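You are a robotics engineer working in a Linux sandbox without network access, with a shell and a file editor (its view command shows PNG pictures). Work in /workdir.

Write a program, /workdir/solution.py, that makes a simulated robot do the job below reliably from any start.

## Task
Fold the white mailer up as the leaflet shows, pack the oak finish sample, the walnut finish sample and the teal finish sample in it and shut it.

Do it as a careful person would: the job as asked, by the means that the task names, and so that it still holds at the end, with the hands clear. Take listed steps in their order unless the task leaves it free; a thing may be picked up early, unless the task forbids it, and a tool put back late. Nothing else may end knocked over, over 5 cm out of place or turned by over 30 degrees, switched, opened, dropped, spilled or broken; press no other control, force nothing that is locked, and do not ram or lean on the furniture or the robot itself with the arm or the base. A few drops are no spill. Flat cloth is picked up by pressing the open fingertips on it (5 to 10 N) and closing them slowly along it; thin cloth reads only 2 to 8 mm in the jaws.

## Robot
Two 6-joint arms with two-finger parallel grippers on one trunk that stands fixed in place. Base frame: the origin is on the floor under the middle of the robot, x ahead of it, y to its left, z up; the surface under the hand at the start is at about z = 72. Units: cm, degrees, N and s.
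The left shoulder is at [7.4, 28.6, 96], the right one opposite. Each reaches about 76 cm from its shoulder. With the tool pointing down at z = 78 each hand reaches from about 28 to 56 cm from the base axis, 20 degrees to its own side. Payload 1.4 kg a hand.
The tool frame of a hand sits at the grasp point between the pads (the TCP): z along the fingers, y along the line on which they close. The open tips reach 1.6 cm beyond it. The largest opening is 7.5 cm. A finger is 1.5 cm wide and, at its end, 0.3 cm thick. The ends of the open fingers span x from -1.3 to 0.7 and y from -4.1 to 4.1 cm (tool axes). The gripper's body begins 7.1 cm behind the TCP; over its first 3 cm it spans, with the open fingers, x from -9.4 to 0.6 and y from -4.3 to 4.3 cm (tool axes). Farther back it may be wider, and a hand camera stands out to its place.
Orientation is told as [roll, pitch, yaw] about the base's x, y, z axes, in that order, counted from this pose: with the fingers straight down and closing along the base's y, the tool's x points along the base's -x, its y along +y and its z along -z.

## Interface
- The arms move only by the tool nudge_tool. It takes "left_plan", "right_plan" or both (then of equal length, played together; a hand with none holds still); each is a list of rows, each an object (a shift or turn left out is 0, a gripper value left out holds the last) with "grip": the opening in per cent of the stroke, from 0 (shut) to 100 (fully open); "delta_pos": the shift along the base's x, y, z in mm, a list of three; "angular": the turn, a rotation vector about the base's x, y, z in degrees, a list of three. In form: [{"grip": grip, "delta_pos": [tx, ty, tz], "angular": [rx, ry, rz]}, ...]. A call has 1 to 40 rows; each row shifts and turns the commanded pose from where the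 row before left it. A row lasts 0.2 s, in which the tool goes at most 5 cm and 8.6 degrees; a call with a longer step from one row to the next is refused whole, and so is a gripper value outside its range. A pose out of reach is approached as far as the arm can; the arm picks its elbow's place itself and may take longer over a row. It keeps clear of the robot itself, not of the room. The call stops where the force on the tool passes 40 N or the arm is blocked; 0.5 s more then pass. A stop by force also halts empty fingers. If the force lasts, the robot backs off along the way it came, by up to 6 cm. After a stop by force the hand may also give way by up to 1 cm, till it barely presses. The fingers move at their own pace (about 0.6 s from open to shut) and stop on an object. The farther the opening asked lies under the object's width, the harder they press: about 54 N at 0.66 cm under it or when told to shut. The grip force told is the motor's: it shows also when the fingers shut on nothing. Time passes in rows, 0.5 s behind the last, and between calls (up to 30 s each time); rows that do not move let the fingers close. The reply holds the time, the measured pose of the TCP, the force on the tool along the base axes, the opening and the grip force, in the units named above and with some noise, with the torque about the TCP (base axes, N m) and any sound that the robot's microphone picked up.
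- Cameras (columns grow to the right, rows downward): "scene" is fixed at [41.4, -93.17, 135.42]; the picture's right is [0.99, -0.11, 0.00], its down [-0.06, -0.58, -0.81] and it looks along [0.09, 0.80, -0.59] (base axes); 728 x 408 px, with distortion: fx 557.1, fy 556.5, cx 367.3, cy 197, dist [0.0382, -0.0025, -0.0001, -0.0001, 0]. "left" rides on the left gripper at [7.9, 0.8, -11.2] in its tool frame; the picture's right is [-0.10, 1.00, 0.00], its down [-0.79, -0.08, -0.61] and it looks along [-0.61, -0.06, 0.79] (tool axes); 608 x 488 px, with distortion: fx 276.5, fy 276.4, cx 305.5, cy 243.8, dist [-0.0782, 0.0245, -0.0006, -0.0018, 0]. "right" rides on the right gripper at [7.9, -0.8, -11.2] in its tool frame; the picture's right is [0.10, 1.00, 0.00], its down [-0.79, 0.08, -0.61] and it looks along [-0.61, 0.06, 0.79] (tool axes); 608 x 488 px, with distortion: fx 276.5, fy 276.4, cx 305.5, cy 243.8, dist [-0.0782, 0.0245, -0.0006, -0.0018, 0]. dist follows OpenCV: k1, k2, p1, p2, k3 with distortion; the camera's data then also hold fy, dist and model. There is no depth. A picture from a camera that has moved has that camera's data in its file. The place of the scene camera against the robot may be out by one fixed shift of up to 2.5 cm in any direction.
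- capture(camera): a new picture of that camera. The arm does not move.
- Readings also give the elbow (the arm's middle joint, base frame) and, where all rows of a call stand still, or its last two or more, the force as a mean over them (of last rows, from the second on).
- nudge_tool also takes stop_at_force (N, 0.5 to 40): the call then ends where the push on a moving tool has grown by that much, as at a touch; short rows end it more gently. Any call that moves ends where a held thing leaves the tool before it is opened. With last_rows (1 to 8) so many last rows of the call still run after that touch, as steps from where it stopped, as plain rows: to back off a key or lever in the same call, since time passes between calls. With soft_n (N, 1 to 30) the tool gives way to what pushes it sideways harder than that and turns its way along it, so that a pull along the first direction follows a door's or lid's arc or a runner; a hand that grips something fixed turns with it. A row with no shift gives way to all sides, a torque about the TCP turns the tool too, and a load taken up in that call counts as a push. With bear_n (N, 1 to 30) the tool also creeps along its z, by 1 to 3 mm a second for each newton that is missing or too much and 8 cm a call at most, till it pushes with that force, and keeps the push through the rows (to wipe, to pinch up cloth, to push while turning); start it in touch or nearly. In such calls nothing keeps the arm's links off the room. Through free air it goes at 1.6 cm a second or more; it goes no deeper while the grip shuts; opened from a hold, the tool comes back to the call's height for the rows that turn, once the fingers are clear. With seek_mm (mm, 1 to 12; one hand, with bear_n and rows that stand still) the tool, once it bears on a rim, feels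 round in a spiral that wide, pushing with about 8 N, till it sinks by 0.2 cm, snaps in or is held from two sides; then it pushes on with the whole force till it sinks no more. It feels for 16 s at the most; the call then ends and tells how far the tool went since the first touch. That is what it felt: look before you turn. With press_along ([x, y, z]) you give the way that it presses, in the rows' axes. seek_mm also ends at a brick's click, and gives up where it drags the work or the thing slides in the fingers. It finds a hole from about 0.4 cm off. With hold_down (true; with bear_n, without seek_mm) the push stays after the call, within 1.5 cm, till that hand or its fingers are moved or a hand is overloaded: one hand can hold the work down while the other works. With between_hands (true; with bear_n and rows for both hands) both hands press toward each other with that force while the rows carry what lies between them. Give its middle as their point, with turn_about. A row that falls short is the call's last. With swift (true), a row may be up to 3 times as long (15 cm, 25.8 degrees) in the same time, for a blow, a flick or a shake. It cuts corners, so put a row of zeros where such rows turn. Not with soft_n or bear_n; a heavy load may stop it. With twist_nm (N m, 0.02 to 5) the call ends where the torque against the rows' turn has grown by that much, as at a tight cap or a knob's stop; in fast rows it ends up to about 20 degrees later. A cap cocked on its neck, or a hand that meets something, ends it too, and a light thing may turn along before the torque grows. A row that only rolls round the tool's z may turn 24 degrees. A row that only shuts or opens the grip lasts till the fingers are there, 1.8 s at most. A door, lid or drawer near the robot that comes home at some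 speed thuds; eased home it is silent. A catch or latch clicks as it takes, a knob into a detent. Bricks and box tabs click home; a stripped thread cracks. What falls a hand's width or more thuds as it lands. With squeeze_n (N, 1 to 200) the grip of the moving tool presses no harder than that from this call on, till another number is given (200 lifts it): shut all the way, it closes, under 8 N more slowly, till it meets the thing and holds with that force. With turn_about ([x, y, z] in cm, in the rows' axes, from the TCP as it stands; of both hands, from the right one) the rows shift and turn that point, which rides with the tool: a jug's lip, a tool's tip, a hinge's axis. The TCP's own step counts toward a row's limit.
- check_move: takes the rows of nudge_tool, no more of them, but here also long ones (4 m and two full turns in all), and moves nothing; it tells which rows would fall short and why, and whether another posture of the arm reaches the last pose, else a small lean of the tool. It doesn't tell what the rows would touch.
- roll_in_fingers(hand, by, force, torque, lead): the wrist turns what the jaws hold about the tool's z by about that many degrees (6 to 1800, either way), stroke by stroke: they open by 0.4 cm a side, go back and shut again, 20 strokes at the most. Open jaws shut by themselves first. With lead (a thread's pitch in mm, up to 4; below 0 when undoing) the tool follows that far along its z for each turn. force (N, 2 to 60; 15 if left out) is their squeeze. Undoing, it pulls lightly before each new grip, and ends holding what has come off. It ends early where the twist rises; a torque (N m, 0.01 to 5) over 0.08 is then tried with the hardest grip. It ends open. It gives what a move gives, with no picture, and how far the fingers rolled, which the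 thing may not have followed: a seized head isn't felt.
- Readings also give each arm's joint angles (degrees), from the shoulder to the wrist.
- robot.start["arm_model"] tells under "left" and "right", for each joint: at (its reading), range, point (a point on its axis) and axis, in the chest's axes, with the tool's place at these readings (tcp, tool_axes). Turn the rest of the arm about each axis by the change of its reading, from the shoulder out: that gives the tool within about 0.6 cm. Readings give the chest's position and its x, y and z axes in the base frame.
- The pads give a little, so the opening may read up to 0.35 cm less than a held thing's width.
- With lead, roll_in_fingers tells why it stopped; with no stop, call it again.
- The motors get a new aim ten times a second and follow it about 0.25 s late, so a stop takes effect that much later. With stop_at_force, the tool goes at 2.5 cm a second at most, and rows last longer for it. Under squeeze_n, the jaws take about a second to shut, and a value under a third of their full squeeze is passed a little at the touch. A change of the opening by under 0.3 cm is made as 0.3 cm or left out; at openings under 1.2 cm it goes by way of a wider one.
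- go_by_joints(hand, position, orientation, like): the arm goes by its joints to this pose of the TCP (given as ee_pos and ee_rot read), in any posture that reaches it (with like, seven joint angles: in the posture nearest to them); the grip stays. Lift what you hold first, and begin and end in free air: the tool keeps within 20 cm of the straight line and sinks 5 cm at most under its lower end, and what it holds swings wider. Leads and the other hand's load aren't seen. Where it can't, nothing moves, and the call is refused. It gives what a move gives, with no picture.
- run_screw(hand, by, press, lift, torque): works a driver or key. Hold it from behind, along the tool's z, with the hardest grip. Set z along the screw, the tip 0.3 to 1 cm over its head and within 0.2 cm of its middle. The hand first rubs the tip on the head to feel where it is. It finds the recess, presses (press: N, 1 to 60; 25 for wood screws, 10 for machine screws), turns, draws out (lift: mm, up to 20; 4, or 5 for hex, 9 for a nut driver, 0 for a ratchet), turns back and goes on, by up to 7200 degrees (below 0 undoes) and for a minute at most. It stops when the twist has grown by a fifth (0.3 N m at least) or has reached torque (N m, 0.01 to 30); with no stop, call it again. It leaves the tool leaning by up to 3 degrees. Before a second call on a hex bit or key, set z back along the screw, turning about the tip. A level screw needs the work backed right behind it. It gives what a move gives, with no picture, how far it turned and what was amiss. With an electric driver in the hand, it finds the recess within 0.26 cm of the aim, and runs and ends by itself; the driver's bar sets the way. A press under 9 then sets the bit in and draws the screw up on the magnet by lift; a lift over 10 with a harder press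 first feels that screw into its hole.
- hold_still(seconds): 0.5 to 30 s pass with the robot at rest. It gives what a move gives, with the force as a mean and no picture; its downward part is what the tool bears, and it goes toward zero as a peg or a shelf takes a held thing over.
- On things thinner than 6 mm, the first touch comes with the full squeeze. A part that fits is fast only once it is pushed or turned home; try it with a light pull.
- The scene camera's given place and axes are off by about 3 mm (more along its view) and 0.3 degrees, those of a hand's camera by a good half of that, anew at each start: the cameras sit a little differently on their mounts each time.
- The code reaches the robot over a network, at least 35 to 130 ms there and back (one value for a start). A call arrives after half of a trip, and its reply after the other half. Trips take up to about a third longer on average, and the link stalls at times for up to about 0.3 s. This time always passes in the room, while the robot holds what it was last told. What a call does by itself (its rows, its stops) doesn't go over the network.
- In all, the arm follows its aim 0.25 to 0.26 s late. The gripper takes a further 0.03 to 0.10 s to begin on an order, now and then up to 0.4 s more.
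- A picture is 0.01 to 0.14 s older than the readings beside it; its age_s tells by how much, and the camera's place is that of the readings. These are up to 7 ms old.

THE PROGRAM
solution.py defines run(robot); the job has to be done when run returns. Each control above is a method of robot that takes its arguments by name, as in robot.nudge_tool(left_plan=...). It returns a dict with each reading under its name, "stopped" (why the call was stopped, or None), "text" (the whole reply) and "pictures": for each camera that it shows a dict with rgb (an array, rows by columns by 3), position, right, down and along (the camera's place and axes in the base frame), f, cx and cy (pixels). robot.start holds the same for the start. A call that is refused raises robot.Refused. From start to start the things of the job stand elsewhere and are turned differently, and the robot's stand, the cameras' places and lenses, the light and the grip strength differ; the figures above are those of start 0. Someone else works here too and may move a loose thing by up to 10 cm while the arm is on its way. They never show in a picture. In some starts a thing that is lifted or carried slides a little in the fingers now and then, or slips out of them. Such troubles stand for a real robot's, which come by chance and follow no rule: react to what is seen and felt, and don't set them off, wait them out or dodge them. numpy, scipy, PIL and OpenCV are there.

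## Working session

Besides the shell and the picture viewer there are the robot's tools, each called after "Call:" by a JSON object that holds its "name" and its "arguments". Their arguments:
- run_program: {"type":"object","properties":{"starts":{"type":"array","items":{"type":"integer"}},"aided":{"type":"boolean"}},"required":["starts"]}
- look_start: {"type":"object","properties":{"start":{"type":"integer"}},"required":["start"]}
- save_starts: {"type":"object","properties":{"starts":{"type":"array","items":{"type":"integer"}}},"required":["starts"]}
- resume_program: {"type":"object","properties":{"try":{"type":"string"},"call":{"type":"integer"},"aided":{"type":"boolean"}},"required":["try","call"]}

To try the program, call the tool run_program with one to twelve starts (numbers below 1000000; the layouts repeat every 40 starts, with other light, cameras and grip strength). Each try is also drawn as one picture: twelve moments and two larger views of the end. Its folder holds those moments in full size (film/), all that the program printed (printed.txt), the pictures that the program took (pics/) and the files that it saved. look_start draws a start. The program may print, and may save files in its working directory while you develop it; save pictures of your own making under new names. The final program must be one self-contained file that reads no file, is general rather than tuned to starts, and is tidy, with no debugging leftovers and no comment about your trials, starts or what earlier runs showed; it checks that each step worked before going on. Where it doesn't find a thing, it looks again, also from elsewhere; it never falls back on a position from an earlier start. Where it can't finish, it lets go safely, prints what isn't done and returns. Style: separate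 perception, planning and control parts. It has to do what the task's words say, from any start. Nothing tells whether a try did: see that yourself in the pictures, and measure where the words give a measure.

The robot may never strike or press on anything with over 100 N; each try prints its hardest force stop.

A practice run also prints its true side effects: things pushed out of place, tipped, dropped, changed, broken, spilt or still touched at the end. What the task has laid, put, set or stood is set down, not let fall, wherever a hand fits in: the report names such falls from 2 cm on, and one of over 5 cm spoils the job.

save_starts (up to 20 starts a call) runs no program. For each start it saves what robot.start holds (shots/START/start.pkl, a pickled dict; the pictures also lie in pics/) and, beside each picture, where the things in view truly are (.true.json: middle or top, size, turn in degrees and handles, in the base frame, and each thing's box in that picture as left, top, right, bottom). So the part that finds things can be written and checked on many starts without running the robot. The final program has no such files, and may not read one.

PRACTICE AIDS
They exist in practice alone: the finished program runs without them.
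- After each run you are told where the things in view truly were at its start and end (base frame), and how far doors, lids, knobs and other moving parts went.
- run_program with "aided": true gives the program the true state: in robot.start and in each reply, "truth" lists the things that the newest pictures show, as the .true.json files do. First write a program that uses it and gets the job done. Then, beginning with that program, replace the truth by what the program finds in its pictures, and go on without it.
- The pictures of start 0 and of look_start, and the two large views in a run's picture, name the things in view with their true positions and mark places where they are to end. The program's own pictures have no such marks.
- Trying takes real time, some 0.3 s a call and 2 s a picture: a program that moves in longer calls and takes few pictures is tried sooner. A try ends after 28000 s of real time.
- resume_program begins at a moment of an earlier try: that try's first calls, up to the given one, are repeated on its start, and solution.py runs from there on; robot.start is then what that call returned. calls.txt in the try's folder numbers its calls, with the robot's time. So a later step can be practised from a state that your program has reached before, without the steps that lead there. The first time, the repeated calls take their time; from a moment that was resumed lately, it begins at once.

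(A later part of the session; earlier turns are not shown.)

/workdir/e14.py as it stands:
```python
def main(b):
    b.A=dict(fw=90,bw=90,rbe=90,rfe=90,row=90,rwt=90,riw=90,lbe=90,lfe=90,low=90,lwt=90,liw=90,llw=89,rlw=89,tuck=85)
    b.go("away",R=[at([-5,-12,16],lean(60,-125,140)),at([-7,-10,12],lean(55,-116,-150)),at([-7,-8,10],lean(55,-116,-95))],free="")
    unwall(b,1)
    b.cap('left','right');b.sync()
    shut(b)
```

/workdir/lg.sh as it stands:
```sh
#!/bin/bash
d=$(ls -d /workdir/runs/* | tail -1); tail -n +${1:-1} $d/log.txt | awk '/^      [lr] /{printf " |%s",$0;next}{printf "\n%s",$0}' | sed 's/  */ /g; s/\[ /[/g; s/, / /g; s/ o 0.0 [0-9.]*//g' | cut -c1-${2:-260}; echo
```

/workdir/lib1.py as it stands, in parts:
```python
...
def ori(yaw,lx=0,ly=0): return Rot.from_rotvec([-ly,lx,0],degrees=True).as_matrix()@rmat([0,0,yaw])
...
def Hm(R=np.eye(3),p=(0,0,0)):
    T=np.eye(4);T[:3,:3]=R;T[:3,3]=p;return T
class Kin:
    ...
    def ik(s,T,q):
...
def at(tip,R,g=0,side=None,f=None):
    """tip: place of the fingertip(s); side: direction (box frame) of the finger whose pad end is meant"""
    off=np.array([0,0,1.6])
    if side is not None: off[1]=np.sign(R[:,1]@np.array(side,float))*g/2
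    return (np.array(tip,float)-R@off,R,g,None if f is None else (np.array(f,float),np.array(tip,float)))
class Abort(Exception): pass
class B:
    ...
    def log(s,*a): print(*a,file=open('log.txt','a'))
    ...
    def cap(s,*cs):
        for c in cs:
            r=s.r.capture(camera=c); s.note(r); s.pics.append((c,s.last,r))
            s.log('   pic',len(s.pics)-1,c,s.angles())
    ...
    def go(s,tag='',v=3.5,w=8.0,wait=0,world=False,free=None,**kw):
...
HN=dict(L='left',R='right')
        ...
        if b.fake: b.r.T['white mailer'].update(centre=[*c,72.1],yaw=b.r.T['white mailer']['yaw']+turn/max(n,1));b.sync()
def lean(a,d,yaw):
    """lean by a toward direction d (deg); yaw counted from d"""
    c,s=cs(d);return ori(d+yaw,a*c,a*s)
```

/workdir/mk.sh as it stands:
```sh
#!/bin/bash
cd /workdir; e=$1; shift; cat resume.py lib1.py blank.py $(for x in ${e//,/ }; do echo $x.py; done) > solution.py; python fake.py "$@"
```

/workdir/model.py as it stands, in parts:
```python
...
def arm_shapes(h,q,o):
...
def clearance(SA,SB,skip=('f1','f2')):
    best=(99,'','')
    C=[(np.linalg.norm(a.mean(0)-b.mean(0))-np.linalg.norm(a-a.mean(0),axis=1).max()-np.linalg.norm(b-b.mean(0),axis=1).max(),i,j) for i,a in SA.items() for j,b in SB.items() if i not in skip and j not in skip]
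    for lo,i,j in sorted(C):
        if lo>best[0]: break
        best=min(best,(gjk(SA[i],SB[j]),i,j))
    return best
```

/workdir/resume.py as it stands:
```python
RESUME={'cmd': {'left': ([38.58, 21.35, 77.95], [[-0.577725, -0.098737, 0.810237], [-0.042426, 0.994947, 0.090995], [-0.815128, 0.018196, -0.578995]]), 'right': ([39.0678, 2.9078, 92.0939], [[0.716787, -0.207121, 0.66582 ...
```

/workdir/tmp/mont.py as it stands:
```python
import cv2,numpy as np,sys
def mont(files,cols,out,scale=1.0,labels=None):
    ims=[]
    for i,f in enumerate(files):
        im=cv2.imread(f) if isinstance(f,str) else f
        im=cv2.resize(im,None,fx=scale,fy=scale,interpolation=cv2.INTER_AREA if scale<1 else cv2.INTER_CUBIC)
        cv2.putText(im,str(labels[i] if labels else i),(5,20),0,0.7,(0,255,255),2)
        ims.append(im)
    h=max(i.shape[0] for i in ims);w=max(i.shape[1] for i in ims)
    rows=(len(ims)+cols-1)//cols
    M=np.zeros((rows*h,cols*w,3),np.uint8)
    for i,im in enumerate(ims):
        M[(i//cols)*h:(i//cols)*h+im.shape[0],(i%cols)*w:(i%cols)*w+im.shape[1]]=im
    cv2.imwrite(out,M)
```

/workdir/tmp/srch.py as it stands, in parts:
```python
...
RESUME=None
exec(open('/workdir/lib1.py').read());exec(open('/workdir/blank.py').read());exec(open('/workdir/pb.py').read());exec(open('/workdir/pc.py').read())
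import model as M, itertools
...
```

View /workdir/tmp/z.png

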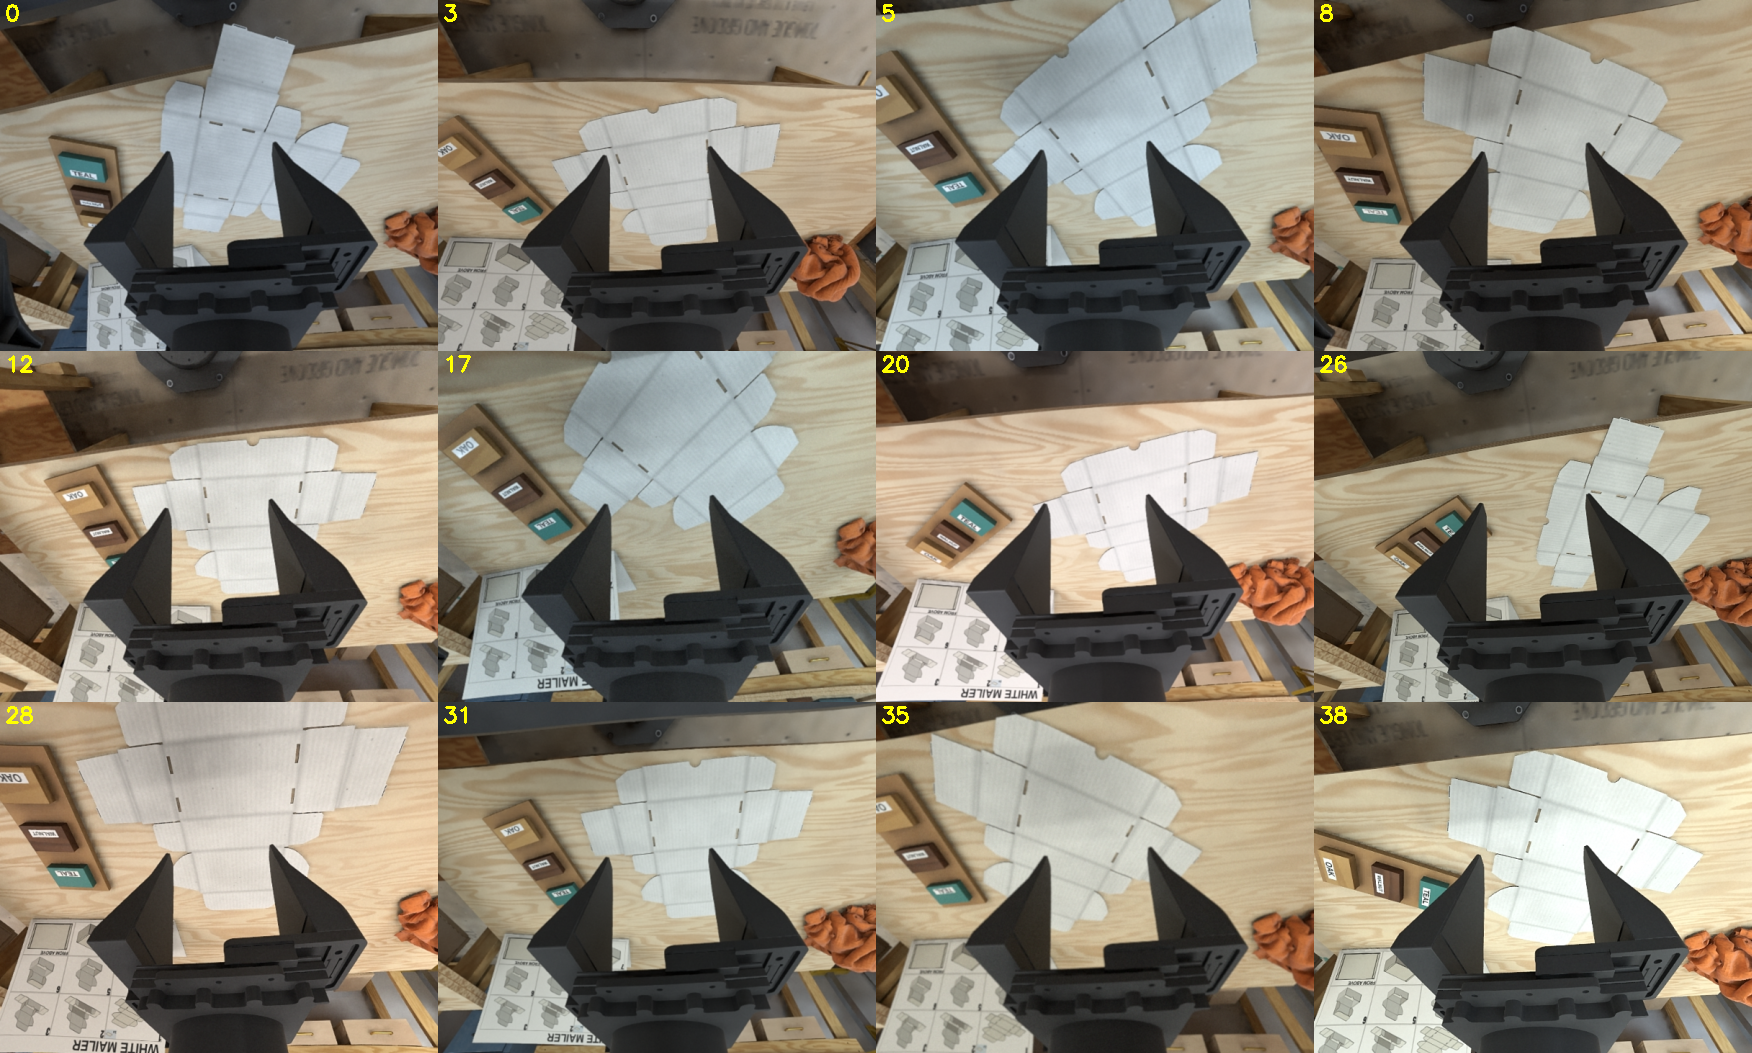

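View /workdir/tmp/z2.png

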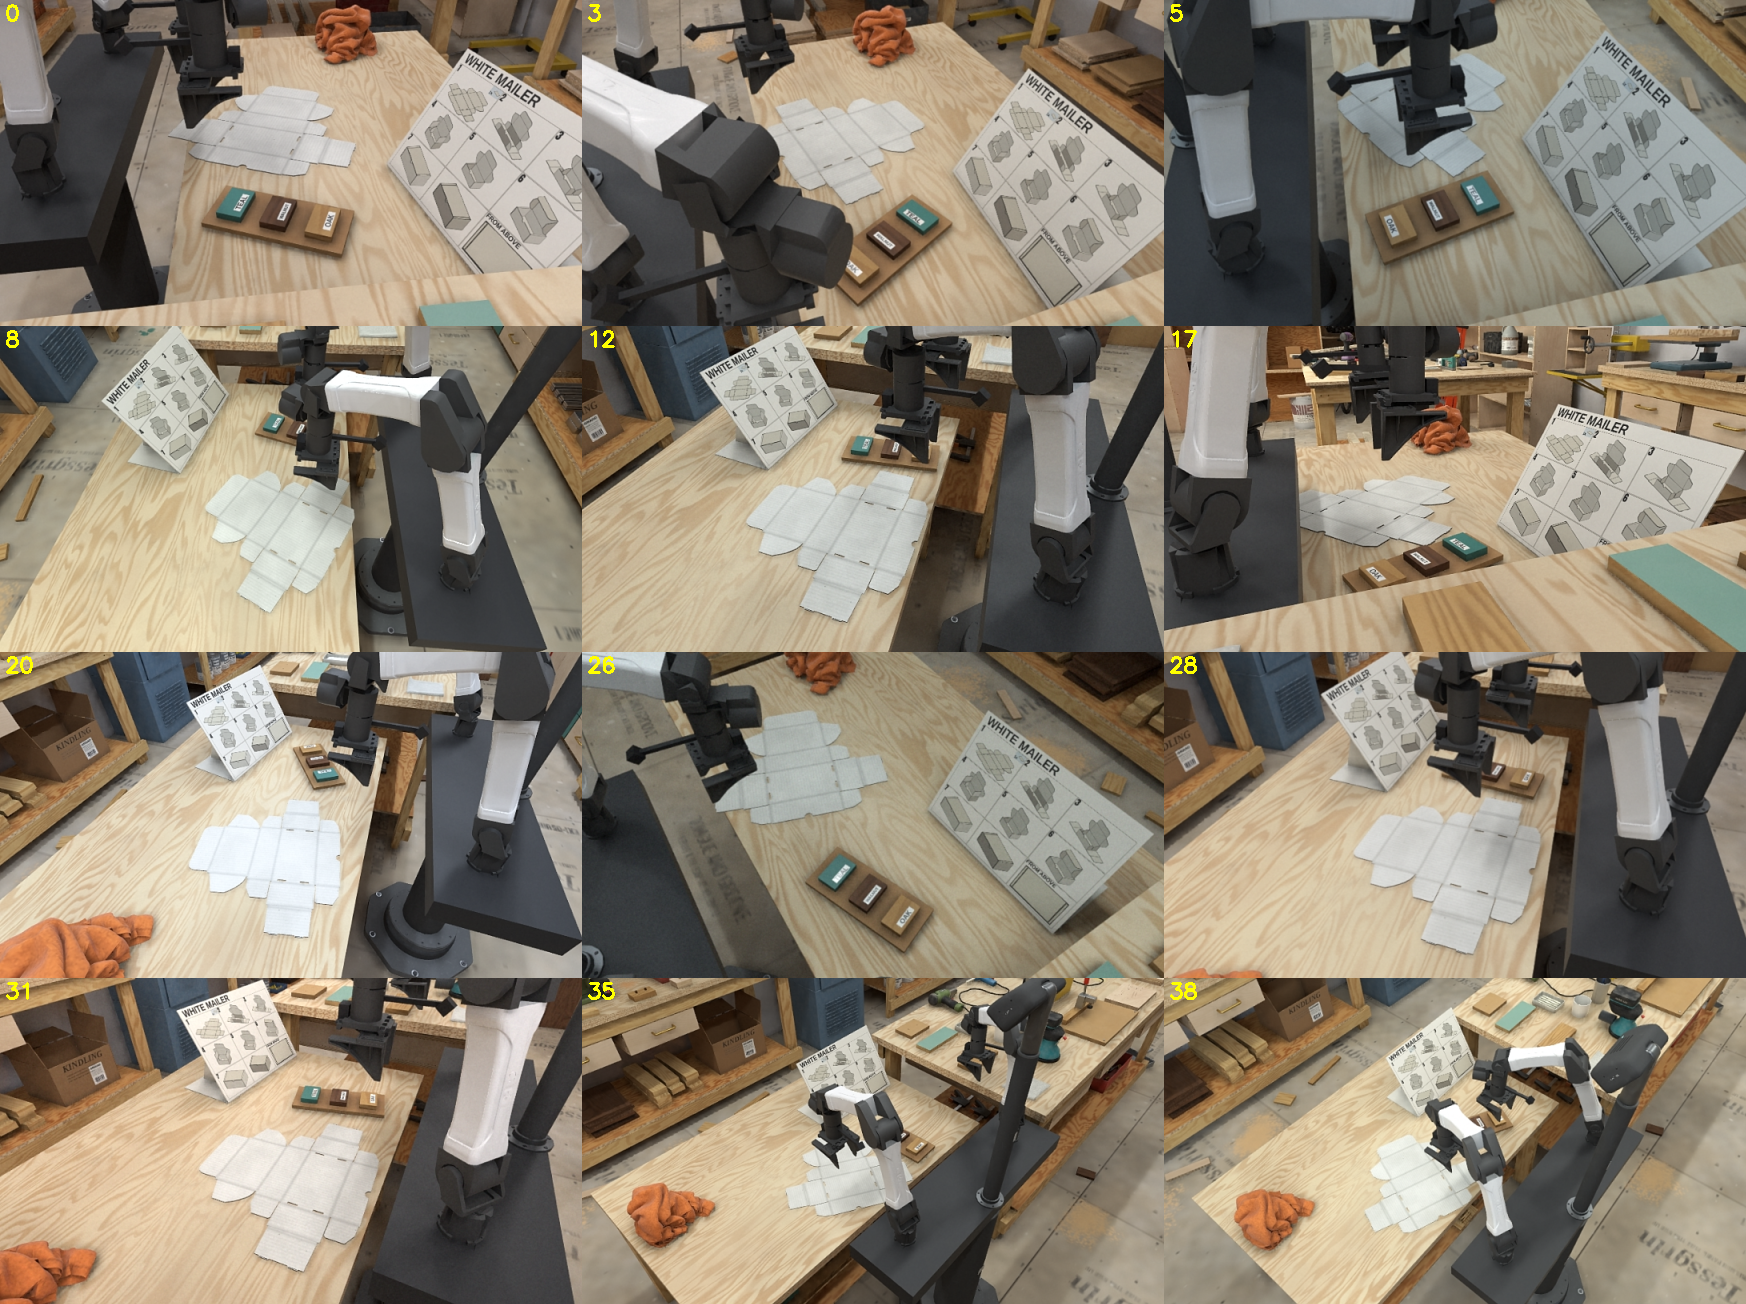

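```bash
cd /workdir; cat > tmp/mkcal.py <<'E'
import sys,numpy as np;sys.path.insert(0,'/workdir')
exec(open('/workdir/lib1.py').read().split('class Abort')[0]);import model as M
exec([l for l in open('/workdir/lib1.py').read().split('def lean(a,d,yaw):')[1:]][0].join(['def lean(a,d,yaw):','']))
rng=np.random.default_rng(3);PL=dict(p=M.box((-20,15),(-36,36),(79,85.3)))
out={}
for h,s in (('left',1),('right',-1)):
    K=M.KIN[h];L=[];q=K.q0.copy();T0=K.T0
    def ok(T,q):
        q,e=K.ik(T,q)
        if e>0.05 or np.abs(q[:,None]-K.lim).min()<10: return None
        S=M.arm_shapes(h,q,0)
        if min(v[:,2].min() for v in S.values())<77: return None
        if M.clearance({k:v for k,v in S.items() if k not in('upper','elbow')},PL,skip=())[0]<4: return None
        if min(v[:,0].min() for k,v in S.items() if k in('cam','rod','motor','m5','rail'))<16: return None
        if min((v[:,1]*s).min() for v in S.values())<-22: return None
        return q
    while len(L)<28:
        R=lean(rng.uniform(0,65),rng.uniform(-180,180),rng.uniform(-180,180));p=np.array([rng.uniform(26,52),10+s*rng.uniform(-8,25),rng.uniform(80,98)])
        c=p+R@[7.9,0,-11.2];al=R@[-.61,0,.79];d=np.array([43,10,72])-c
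        u=R.T@d;u/=np.linalg.norm(u);el=np.degrees(np.arctan2(-u[0],u[2]))
        if not(5<el<45) or abs(u[1])>0.45 or np.linalg.norm(d)>42: continue
        rv=Rot.from_matrix(R@T0[:3,:3].T).as_rotvec()
        if np.linalg.norm(rv)>1.5: continue
        qq=q
        for t in (1,.25,.5,.75,1):
            r=ok(Hm(Rot.from_rotvec(rv*t).as_matrix()@T0[:3,:3],T0[:3,3]*(1-t)+p*t),qq if t!=1 else qq)
            if r is None: break
            if t<1 or qq is not q: qq=r
        if r is None: continue
        q=r;T0=Hm(R,p);L.append([*np.round(p,1).tolist(),*np.round(Rot.from_matrix(R).as_rotvec(degrees=True),1).tolist()]);print(h,np.round(q))
    out[h]=L
open('/workdir/e15.py','w').write('CAL='+repr(out)+'''
def main(b):
    b.cap('scene','left','right')
    for H,O,s in (('L','R',1),('R','L',-1)):
        b.go('park',**{O:at([32,-s*42,95],ori(0),0)},world=True)
        b.go('home',**{H:at([30,s*4,93],ori(0),0)},world=True)
        for i,c in enumerate(CAL[HN[H]]):
            b.go('c',**{H:(np.array(c[:3]),Rot.from_rotvec(c[3:],degrees=True).as_matrix(),0,None)},world=True,wait=2)
            b.cap(HN[H])
        b.go('home',**{H:at([32,s*10,95],ori(0),0)},world=True)
''')
E
timeout 500 python tmp/mkcal.py | awk '{printf "%s; ",$0}' | sed 's/  */ /g; s/\.//g; s/left //g'; echo 'RESUME=None' > resume.py; ./mk.sh e15 28
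```

```text
[33 49 58 76 95 47]; [ 17 5 105 58 82 12]; [23 58 54 78 85 -7]; [ 10 25 110 25 71 43]; [ 22 10 106 53 84 94]; [ -4 59 63 74 68 -18]; [ 13 -16 146 17 87 60]; [ 45 11 100 47 106 23]; [ 25 15 119 44 89 20]; [ 23 17 125 36 87 85]; [-16 42 96 49 56 -10]; [ 26 14 151 -35 84 -24]; [ 33 3 107 50 92 -76]; [ 30 33 100 47 90 -71]; [ 47 58 59 76 100 -93]; [ 57 49 89 55 143 -17]; [ 34 38 64 68 91 -55]; [ 20 11 128 1 81 -73]; [ 23 5 108 67 88 -79]; [38 31 85 75 87 -0]; [ 42 45 83 62 96 -32]; [ 15 27 88 60 88 -94]; [ 30 -8 161 12 101 -72]; [ 17 -18 133 54 74 -65]; [ 45 -1 126 57 125 -66]; [ 11 37 83 62 92 -45]; [ 43 50 54 72 107 -35]; [ 13 5 107 69 84 -91]; right [ 38 13 109 48 69 80]; right [51 64 46 70 91 80]; right [26 52 68 45 69 -5]; right [ 25 25 146 -46 53 88]; right [ 35 20 127 -5 59 70]; right [ 46 16 113 2 97 101]; right [ 46 20 116 19 87 34]; right [ 45 22 112 1 93 85]; right [ 49 32 104 19 107 86]; right [45 35 82 49 90 57]; right [ 37 30 112 -0 53 28]; right [17 49 90 33 38 40]; right [ 39 5 118 29 93 38]; right [ 42 17 103 44 58 -3]; right [ 21 33 100 8 50 57]; right [44 40 87 49 91 80]; right [53 37 87 23 83 74]; right [ 38 55 65 50 73 -19]; right [ 32 30 109 -3 61 -66]; right [ 44 21 111 38 80 -37]; right [ 63 31 101 25 118 -79]; right [ 37 43 67 60 92 -91]; right [ 62 36 70 50 106 9]; right [ 60 37 80 53 123 -59]; right [ 20 37 89 40 72 -104]; right [ 47 26 135 -32 89 -22]; right [ 36 45 60 76 93 -55]; right [ 40 23 133 -25 88 7]; time 152
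```

Call:
{"name": "run_program", "arguments": {"starts": [28,12,21,37], "aided": true}}

```text
start 28: the program ran to its end; ended at 155 s after 121 calls; force stops 0; side effects: none; picture: runs/070_start28/film.png
truly, at the start (base frame, cm): white mailer middle [35.7, 16.0, 72.1], turned -92.0 degrees; oak finish sample middle [31.5, -16.7, 74.2], turned -98.0 degrees; white mailer inside top [36.1, 15.9, 72.3], turned -92.0 degrees; walnut finish sample middle [40.4, -17.9, 74.2], turned -98.0 degrees; teal finish sample middle [49.3, -19.1, 74.2], turned -98.0 degrees; white mailer back wall middle [44.6, 15.7, 72.1], turned to -0.0 degrees (shut 90.0, open 0.0); white mailer front wall middle [26.8, 16.2, 72.1], turned to 0.0 degrees (shut 90.0, open 0.0); white mailer right outer wall middle [35.2, 2.9, 72.1], turned to -0.0 degrees (shut 90.0, open 0.0); white mailer right inner wall middle [35.0, -4.2, 72.1], turned to 0.0 degrees (shut 90.0, open 0.0); white mailer right back ear middle [44.0, 3.7, 72.1], turned to 0.0 degrees (shut 90.0, open 0.0); sample board middle [40.4, -17.9, 72.7], turned -98.0 degrees; white mailer right front ear middle [26.5, 4.2, 72.1], turned to -0.0 degrees (shut 90.0, open 0.0); white mailer left outer wall middle [36.1, 29.0, 72.1], turned to -0.0 degrees (shut 90.0, open 0.0); white mailer right wall top middle [35.1, -0.7, 72.1], turned to 0.0 degrees (shut 90.0, open 0.0); white mailer left back ear middle [44.8, 27.7, 72.1], turned to 0.0 degrees (shut 90.0, open 0.0); white mailer left front ear middle [27.3, 28.2, 72.1], turned to -0.0 degrees (shut 90.0, open 0.0)
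truly, at the end (base frame, cm): white mailer middle [35.7, 16.0, 72.1], turned -92.0 degrees; oak finish sample middle [31.5, -16.7, 74.2], turned -98.0 degrees; white mailer inside top [36.1, 15.9, 72.3], turned -92.0 degrees; walnut finish sample middle [40.4, -17.9, 74.2], turned -98.0 degrees; teal finish sample middle [49.3, -19.1, 74.2], turned -98.0 degrees; white mailer right inner wall middle [35.0, -4.2, 72.1], turned to 0.0 degrees (shut 90.0, open 0.0); white mailer left inner wall middle [36.3, 36.2, 72.1], turned to 0.0 degrees (shut 90.0, open 0.0); sample board middle [40.4, -17.9, 72.7], turned -98.0 degrees; white mailer right wall top middle [35.1, -0.7, 72.1], turned to 0.0 degrees (shut 90.0, open 0.0); white mailer left wall top middle [36.2, 32.6, 72.1], turned to 0.0 degrees (shut 90.0, open 0.0); white mailer right outer wall middle [35.2, 2.9, 72.1], turned to -0.0 degrees (shut 90.0, open 0.0); white mailer left outer wall middle [36.1, 29.0, 72.1], turned to -0.0 degrees (shut 90.0, open 0.0); white mailer left front ear middle [27.3, 28.2, 72.1], turned to -0.0 degrees (shut 90.0, open 0.0); white mailer right front ear middle [26.5, 4.2, 72.1], turned to -0.0 degrees (shut 90.0, open 0.0); white mailer right back ear middle [44.0, 3.7, 72.1], turned to 0.0 degrees (shut 90.0, open 0.0); white mailer left back ear middle [44.8, 27.7, 72.1], turned to 0.0 degrees (shut 90.0, open 0.0)
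truly, parts that move: white mailer back wall turns from 90 (shut) to 0 (open) degrees: -0 at the start, -0 to -0 on the way, -0 at the end; white mailer front wall turns from 90 (shut) to 0 (open) degrees: 0 at the start, 0 to 0 on the way, 0 at the end; white mailer right outer wall turns from 90 (shut) to 0 (open) degrees: -0 at the start, -0 to -0 on the way, -0 at the end; white mailer right inner wall turns from 90 (shut) to 0 (open) degrees: 0 at the start, 0 to 0 on the way, 0 at the end; white mailer right back ear turns from 90 (shut) to 0 (open) degrees: 0 at the start, 0 to 0 on the way, 0 at the end; white mailer right front ear turns from 90 (shut) to 0 (open) degrees: -0 at the start, -0 to -0 on the way, -0 at the end; white mailer left outer wall turns from 90 (shut) to 0 (open) degrees: -0 at the start, -0 to -0 on the way, -0 at the end; white mailer right wall top turns from 90 (shut) to 0 (open) degrees: 0 at the start, 0 to 0 on the way, 0 at the end

start 12: the program ran to its end; ended at 155 s after 121 calls; force stops 0; side effects: none; picture: runs/070_start12/film.png
truly, at the start (base frame, cm): white mailer middle [43.7, 15.6, 72.1], turned -92.0 degrees; oak finish sample middle [38.0, -17.5, 74.2], turned -83.0 degrees; white mailer inside top [44.1, 15.6, 72.3], turned -92.0 degrees; walnut finish sample middle [46.9, -16.5, 74.2], turned -83.0 degrees; teal finish sample middle [55.8, -15.5, 74.2], turned -83.0 degrees; white mailer front wall middle [34.8, 16.0, 72.1], turned to 0.0 degrees (shut 90.0, open 0.0); white mailer right front ear middle [34.4, 4.0, 72.1], turned to -0.0 degrees (shut 90.0, open 0.0); white mailer right outer wall middle [43.1, 2.5, 72.1], turned to -0.0 degrees (shut 90.0, open 0.0);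 white mailer right wall top middle [43.0, -1.0, 72.1], turned to 0.0 degrees (shut 90.0, open 0.0); white mailer left front ear middle [35.4, 28.0, 72.1], turned to -0.0 degrees (shut 90.0, open 0.0); white mailer right inner wall middle [42.9, -4.6, 72.1], turned to 0.0 degrees (shut 90.0, open 0.0); sample board middle [46.9, -16.5, 72.7], turned -83.0 degrees; white mailer back wall middle [52.6, 15.3, 72.1], turned to -0.0 degrees (shut 90.0, open 0.0); white mailer right back ear middle [51.9, 3.3, 72.1], turned to 0.0 degrees (shut 90.0, open 0.0); white mailer left outer wall middle [44.2, 28.7, 72.1], turned to -0.0 degrees (shut 90.0, open 0.0); white mailer left wall top middle [44.4, 32.3, 72.1], turned to 0.0 degrees (shut 90.0, open 0.0)
truly, at the end (base frame, cm): white mailer middle [43.7, 15.6, 72.1], turned -92.0 degrees; oak finish sample middle [38.0, -17.5, 74.2], turned -83.0 degrees; white mailer inside top [44.1, 15.6, 72.3], turned -92.0 degrees; walnut finish sample middle [46.9, -16.5, 74.2], turned -83.0 degrees; teal finish sample middle [55.8, -15.5, 74.2], turned -83.0 degrees; white mailer right inner wall middle [42.9, -4.6, 72.1], turned to 0.0 degrees (shut 90.0, open 0.0); white mailer left inner wall middle [44.5, 35.8, 72.1], turned to 0.0 degrees (shut 90.0, open 0.0); white mailer left front ear middle [35.4, 28.0, 72.1], turned to -0.0 degrees (shut 90.0, open 0.0); white mailer right front ear middle [34.4, 4.0, 72.1], turned to -0.0 degrees (shut 90.0, open 0.0); white mailer right wall top middle [43.0, -1.0, 72.1], turned to 0.0 degrees (shut 90.0, open 0.0); white mailer left wall top middle [44.4, 32.3, 72.1], turned to 0.0 degrees (shut 90.0, open 0.0); sample board middle [46.9, -16.5, 72.7], turned -83.0 degrees;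 white mailer right outer wall middle [43.1, 2.5, 72.1], turned to -0.0 degrees (shut 90.0, open 0.0); white mailer left outer wall middle [44.2, 28.7, 72.1], turned to -0.0 degrees (shut 90.0, open 0.0); white mailer right back ear middle [51.9, 3.3, 72.1], turned to 0.0 degrees (shut 90.0, open 0.0); white mailer left back ear middle [52.9, 27.3, 72.1], turned to 0.0 degrees (shut 90.0, open 0.0)
truly, parts that move: white mailer front wall turns from 90 (shut) to 0 (open) degrees: 0 at the start, 0 to 0 on the way, 0 at the end; white mailer right front ear turns from 90 (shut) to 0 (open) degrees: -0 at the start, -0 to -0 on the way, -0 at the end; white mailer right outer wall turns from 90 (shut) to 0 (open) degrees: -0 at the start, -0 to -0 on the way, -0 at the end; white mailer right wall top turns from 90 (shut) to 0 (open) degrees: 0 at the start, 0 to 0 on the way, 0 at the end; white mailer left front ear turns from 90 (shut) to 0 (open) degrees: -0 at the start, -0 to -0 on the way, -0 at the end; white mailer right inner wall turns from 90 (shut) to 0 (open) degrees: 0 at the start, 0 to 0 on the way, 0 at the end; white mailer back wall turns from 90 (shut) to 0 (open) degrees: -0 at the start, -0 to -0 on the way, -0 at the end; white mailer right back ear turns from 90 (shut) to 0 (open) degrees: 0 at the start, 0 to 0 on the way, 0 at the end

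start 21: the program ran to its end; ended at 162 s after 121 calls; force stops 0; side effects: none; picture: runs/070_start21/film.png
truly, at the start (base frame, cm): white mailer middle [40.7, 5.3, 72.1], turned -67.0 degrees; oak finish sample middle [36.9, -24.5, 74.2], turned -94.0 degrees; white mailer inside top [41.0, 5.5, 72.3], turned -67.0 degrees; walnut finish sample middle [45.8, -25.0, 74.2], turned -94.0 degrees; teal finish sample middle [54.8, -25.6, 74.2], turned -94.0 degrees; white mailer front wall middle [32.5, 1.8, 72.1], turned to 0.0 degrees (shut 90.0, open 0.0); white mailer left front ear middle [27.9, 12.9, 72.1], turned to -0.0 degrees (shut 90.0, open 0.0); sample board middle [45.8, -25.0, 72.7], turned -94.0 degrees; white mailer right front ear middle [37.3, -9.2, 72.1], turned to -0.0 degrees (shut 90.0, open 0.0); white mailer left outer wall middle [35.5, 17.3, 72.1], turned to -0.0 degrees (shut 90.0, open 0.0); white mailer right inner wall middle [48.6, -13.3, 72.1], turned to 0.0 degrees (shut 90.0, open 0.0); white mailer left wall top middle [34.1, 20.6, 72.1], turned to 0.0 degrees (shut 90.0, open 0.0); white mailer right wall top middle [47.2, -10.0, 72.1], turned to 0.0 degrees (shut 90.0, open 0.0); white mailer right outer wall middle [45.8, -6.7, 72.1], turned to -0.0 degrees (shut 90.0, open 0.0); white mailer left inner wall middle [32.7, 23.9, 72.1], turned to 0.0 degrees (shut 90.0, open 0.0); white mailer back wall middle [48.9, 8.8, 72.1], turned to -0.0 degrees (shut 90.0, open 0.0)
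truly, at the end (base frame, cm): white mailer middle [40.7, 5.3, 72.1], turned -67.0 degrees; oak finish sample middle [36.9, -24.5, 74.2], turned -94.0 degrees; white mailer inside top [41.0, 5.5, 72.3], turned -67.0 degrees; walnut finish sample middle [45.8, -25.0, 74.2], turned -94.0 degrees; teal finish sample middle [54.8, -25.6, 74.2], turned -94.0 degrees; white mailer right front ear middle [37.3, -9.2, 72.1], turned to -0.0 degrees (shut 90.0, open 0.0); white mailer front wall middle [32.5, 1.8, 72.1], turned to 0.0 degrees (shut 90.0, open 0.0); white mailer right outer wall middle [45.8, -6.7, 72.1], turned to -0.0 degrees (shut 90.0, open 0.0); white mailer right wall top middle [47.2, -10.0, 72.1], turned to 0.0 degrees (shut 90.0, open 0.0); white mailer right inner wall middle [48.6, -13.3, 72.1], turned to 0.0 degrees (shut 90.0, open 0.0); white mailer left inner wall middle [32.7, 23.9, 72.1], turned to 0.0 degrees (shut 90.0, open 0.0); sample board middle [45.8, -25.0, 72.7], turned -94.0 degrees; white mailer left wall top middle [34.1, 20.6, 72.1], turned to 0.0 degrees (shut 90.0, open 0.0); white mailer right back ear middle [53.5, -2.3, 72.1], turned to 0.0 degrees (shut 90.0, open 0.0); white mailer left front ear middle [27.9, 12.9, 72.1], turned to -0.0 degrees (shut 90.0, open 0.0); white mailer left outer wall middle [35.5, 17.3, 72.1], turned to -0.0 degrees (shut 90.0, open 0.0)
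truly, parts that move: white mailer front wall turns from 90 (shut) to 0 (open) degrees: 0 at the start, 0 to 0 on the way, 0 at the end; white mailer left front ear turns from 90 (shut) to 0 (open) degrees: -0 at the start, -0 to -0 on the way, -0 at the end; white mailer right front ear turns from 90 (shut) to 0 (open) degrees: -0 at the start, -0 to -0 on the way, -0 at the end; white mailer left outer wall turns from 90 (shut) to 0 (open) degrees: -0 at the start, -0 to -0 on the way, -0 at the end; white mailer right inner wall turns from 90 (shut) to 0 (open) degrees: 0 at the start, 0 to 0 on the way, 0 at the end; white mailer left wall top turns from 90 (shut) to 0 (open) degrees: 0 at the start, 0 to 0 on the way, 0 at the end; white mailer right wall top turns from 90 (shut) to 0 (open) degrees: 0 at the start, 0 to 0 on the way, 0 at the end; white mailer right outer wall turns from 90 (shut) to 0 (open) degrees: -0 at the start, -0 to -0 on the way, -0 at the end

start 37: the program ran to its end; ended at 152 s after 121 calls; force stops 0; side effects: none; picture: runs/070_start37/film.png
truly, at the start (base frame, cm): white mailer middle [30.8, 7.1, 72.1], turned -90.0 degrees; oak finish sample middle [32.1, -29.6, 74.2], turned -86.0 degrees; white mailer inside top [31.2, 7.1, 72.3], turned -90.0 degrees; walnut finish sample middle [41.1, -28.9, 74.2], turned -86.0 degrees; teal finish sample middle [50.1, -28.2, 74.2], turned -86.0 degrees; white mailer front wall middle [21.9, 7.2, 72.1], turned to -0.0 degrees (shut 90.0, open 0.0); white mailer right outer wall middle [30.7, -6.0, 72.1], turned to -0.0 degrees (shut 90.0, open 0.0); white mailer right front ear middle [21.9, -4.8, 72.1], turned to -0.0 degrees (shut 90.0, open 0.0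); white mailer back wall middle [39.7, 7.1, 72.1], turned to -0.0 degrees (shut 90.0, open 0.0); white mailer right wall top middle [30.7, -9.6, 72.1], turned to 0.0 degrees (shut 90.0, open 0.0); white mailer right back ear middle [39.5, -4.9, 72.1], turned to 0.0 degrees (shut 90.0, open 0.0); white mailer left front ear middle [22.1, 19.2, 72.1], turned to -0.0 degrees (shut 90.0, open 0.0); white mailer left outer wall middle [30.8, 20.2, 72.1], turned to -0.0 degrees (shut 90.0, open 0.0); white mailer right inner wall middle [30.6, -13.1, 72.1], turned to 0.0 degrees (shut 90.0, open 0.0); white mailer left back ear middle [39.6, 19.1, 72.1], turned to 0.0 degrees (shut 90.0, open 0.0); sample board middle [41.1, -28.9, 72.7], turned -86.0 degrees
truly, at the end (base frame, cm): white mailer middle [30.8, 7.1, 72.1], turned -90.0 degrees; oak finish sample middle [32.1, -29.6, 74.2], turned -86.0 degrees; white mailer inside top [31.2, 7.1, 72.3], turned -90.0 degrees; walnut finish sample middle [41.1, -28.9, 74.2], turned -86.0 degrees; teal finish sample middle [50.1, -28.2, 74.2], turned -86.0 degrees; white mailer right wall top middle [30.7, -9.6, 72.1], turned to 0.0 degrees (shut 90.0, open 0.0); white mailer right inner wall middle [30.6, -13.1, 72.1], turned to 0.0 degrees (shut 90.0, open 0.0); white mailer right outer wall middle [30.7, -6.0, 72.1], turned to -0.0 degrees (shut 90.0, open 0.0); white mailer right back ear middle [39.5, -4.9, 72.1], turned to 0.0 degrees (shut 90.0, open 0.0); white mailer right front ear middle [21.9, -4.8, 72.1], turned to -0.0 degrees (shut 90.0, open 0.0); white mailer left inner wall middle [30.9, 27.3, 72.1], turned to 0.0 degrees (shut 90.0, open 0.0); white mailer left wall top middle [30.9, 23.8, 72.1], turned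 to 0.0 degrees (shut 90.0, open 0.0); white mailer right lid wing middle [48.4, -4.1, 72.1], turned to 0.0 degrees (shut 90.0, open 0.0); sample board middle [41.1, -28.9, 72.7], turned -86.0 degrees; white mailer back wall middle [39.7, 7.1, 72.1], turned to -0.0 degrees (shut 90.0, open 0.0); white mailer front wall middle [21.9, 7.2, 72.1], turned to -0.0 degrees (shut 90.0, open 0.0)
truly, parts that move: white mailer front wall turns from 90 (shut) to 0 (open) degrees: -0 at the start, -0 to -0 on the way, -0 at the end; white mailer right outer wall turns from 90 (shut) to 0 (open) degrees: -0 at the start, -0 to -0 on the way, -0 at the end; white mailer right front ear turns from 90 (shut) to 0 (open) degrees: -0 at the start, -0 to -0 on the way, -0 at the end; white mailer back wall turns from 90 (shut) to 0 (open) degrees: -0 at the start, -0 to -0 on the way, -0 at the end; white mailer right wall top turns from 90 (shut) to 0 (open) degrees: 0 at the start, 0 to 0 on the way, 0 at the end; white mailer right back ear turns from 90 (shut) to 0 (open) degrees: 0 at the start, 0 to 0 on the way, 0 at the end; white mailer left front ear turns from 90 (shut) to 0 (open) degrees: -0 at the start, -0 to -0 on the way, -0 at the end; white mailer left outer wall turns from 90 (shut) to 0 (open) degrees: -0 at the start, -0 to -0 on the way, -0 at the end
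```

```bash
cd /workdir; ls runs | tail -4; ./lg.sh | grep -c pic
```

```text
070_start12
070_start21
070_start28
070_start37
59
```

```bash
cd /workdir; python - <<'E'
import sys,pickle,glob,numpy as np,cv2;sys.path.insert(0,'tmp')
from mont import mont
ims=[];lab=[]
for run,idx in (('069',(0,1)),('069',(3,4)),('058',(0,1))):
    L=pickle.load(open(glob.glob(f'runs/{run}_*')[0]+'/log.pkl','rb'))
    for i in idx:
        im=L[i][2]['pictures'][L[i][0]]['rgb'][:408,:608];ims.append(np.ascontiguousarray(im[:,:,::-1]));lab.append(f'{run}.{i}')
us=[]
for im in ims:
    f=np.log(cv2.GaussianBlur(im.astype(np.float32),(0,0),0.7)+8);u=f[...,0]-f[...,2]
    us.append(cv2.cvtColor(np.clip((u+0.6)*340,0,255).astype(np.uint8),cv2.COLOR_GRAY2BGR))
mont(ims[:3]+us[:3]+ims[3:]+us[3:],3,'tmp/z.png',0.95)
E
for d in runs/*; do [ -f $d/log.pkl ] && python - $d <<'E'
import pickle,sys
L=pickle.load(open(sys.argv[1]+'/log.pkl','rb'));print(sys.argv[1][5:],''.join(l[0][0] for l in L)[:30],end='; ')
E
done
```

```text
005_start21 sllsls; 006_start21 sllll; 007_start21 sllllll; 008_start21 sllllllll; 009_start12 sllrlllllllllllllll; 010_start21 sllllll; 011_start21 sllllllllllllllllllll; 013_start37 srrrrrrrs; 014_start21 sl; 015_start21 srrrrrrs; 016_start21 s; 017_start21 srrrrrrs; 018_start21 s; 019_start21 srrrrrrs; 020_start21 ssrrrrrrrs; 021_start21 s; 022_start21 s; 023_start28 ssssssssl; 024_start28 sss; 025_start21 sssssssssslr; 026_start21 sssssssssssssslr; 027_start21 ssss; 028_start21 ; 029_start21 ss; 030_start21 sssssssssslr; 031_start21 sssssslr; 032_start21 ; 033_start21 ; 034_start21 sssssslr; 035_start21 ; 036_start21 sssslr; 037_start21 sssssslr; 038_start21 sss; 039_start21 sssssslr; 040_start21 srsr; 041_start21 slr; 042_start21 srsrsrsrsr; 043_start21 rsrsrsrsrsrsr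; 044_start21 rsrsrslr; 045_start21 rrrrl; 046_start21 rrrrrl; 047_start21 srlrl; 048_start21 srlrl; 049_start21 slrrl; 050_start21 ; 051_start21 sssslr; 052_start21 sslr; 053_start21 s; 054_start21 s; 055_start21 s; 056_start21 sslsl; 057_start21 l; 058_start21 lrlrlrllsr; 059_start21 slr; 060_start21 srlrlrlrslrlrlrs; 061_start21 srlrlrlrslrlrlrs; 062_start21 srlrlrlrlrlrlrs; 063_start21 srlrlrlrlrlrlrs; 064_start21 srlrlrlrlrlrlrs; 065_start21 lrslr; 066_start21 lrlrlrlrlrlrs; 067_start21 lrlrlrlrlrlrs; 068_start21 lrlrlrlrlrlrs; 069_start21 lrlrlrlrlrlrs; 070_start12 slrlllllllllllllllllllllllllll; 070_start21 slrlllllllllllllllllllllllllll; 070_start28 slrlllllllllllllllllllllllllll; 070_start37 slrlllllllllllllllllllllllllll; Traceback (most recent call last):
  File "<stdin>", line 2, in <module>
  File "<stdin>", line 2, in <genexpr>
KeyError: 0
Traceback (most recent call last):
  File "<stdin>", line 2, in <module>
  File "<stdin>", line 2, in <genexpr>
KeyError: 0
```

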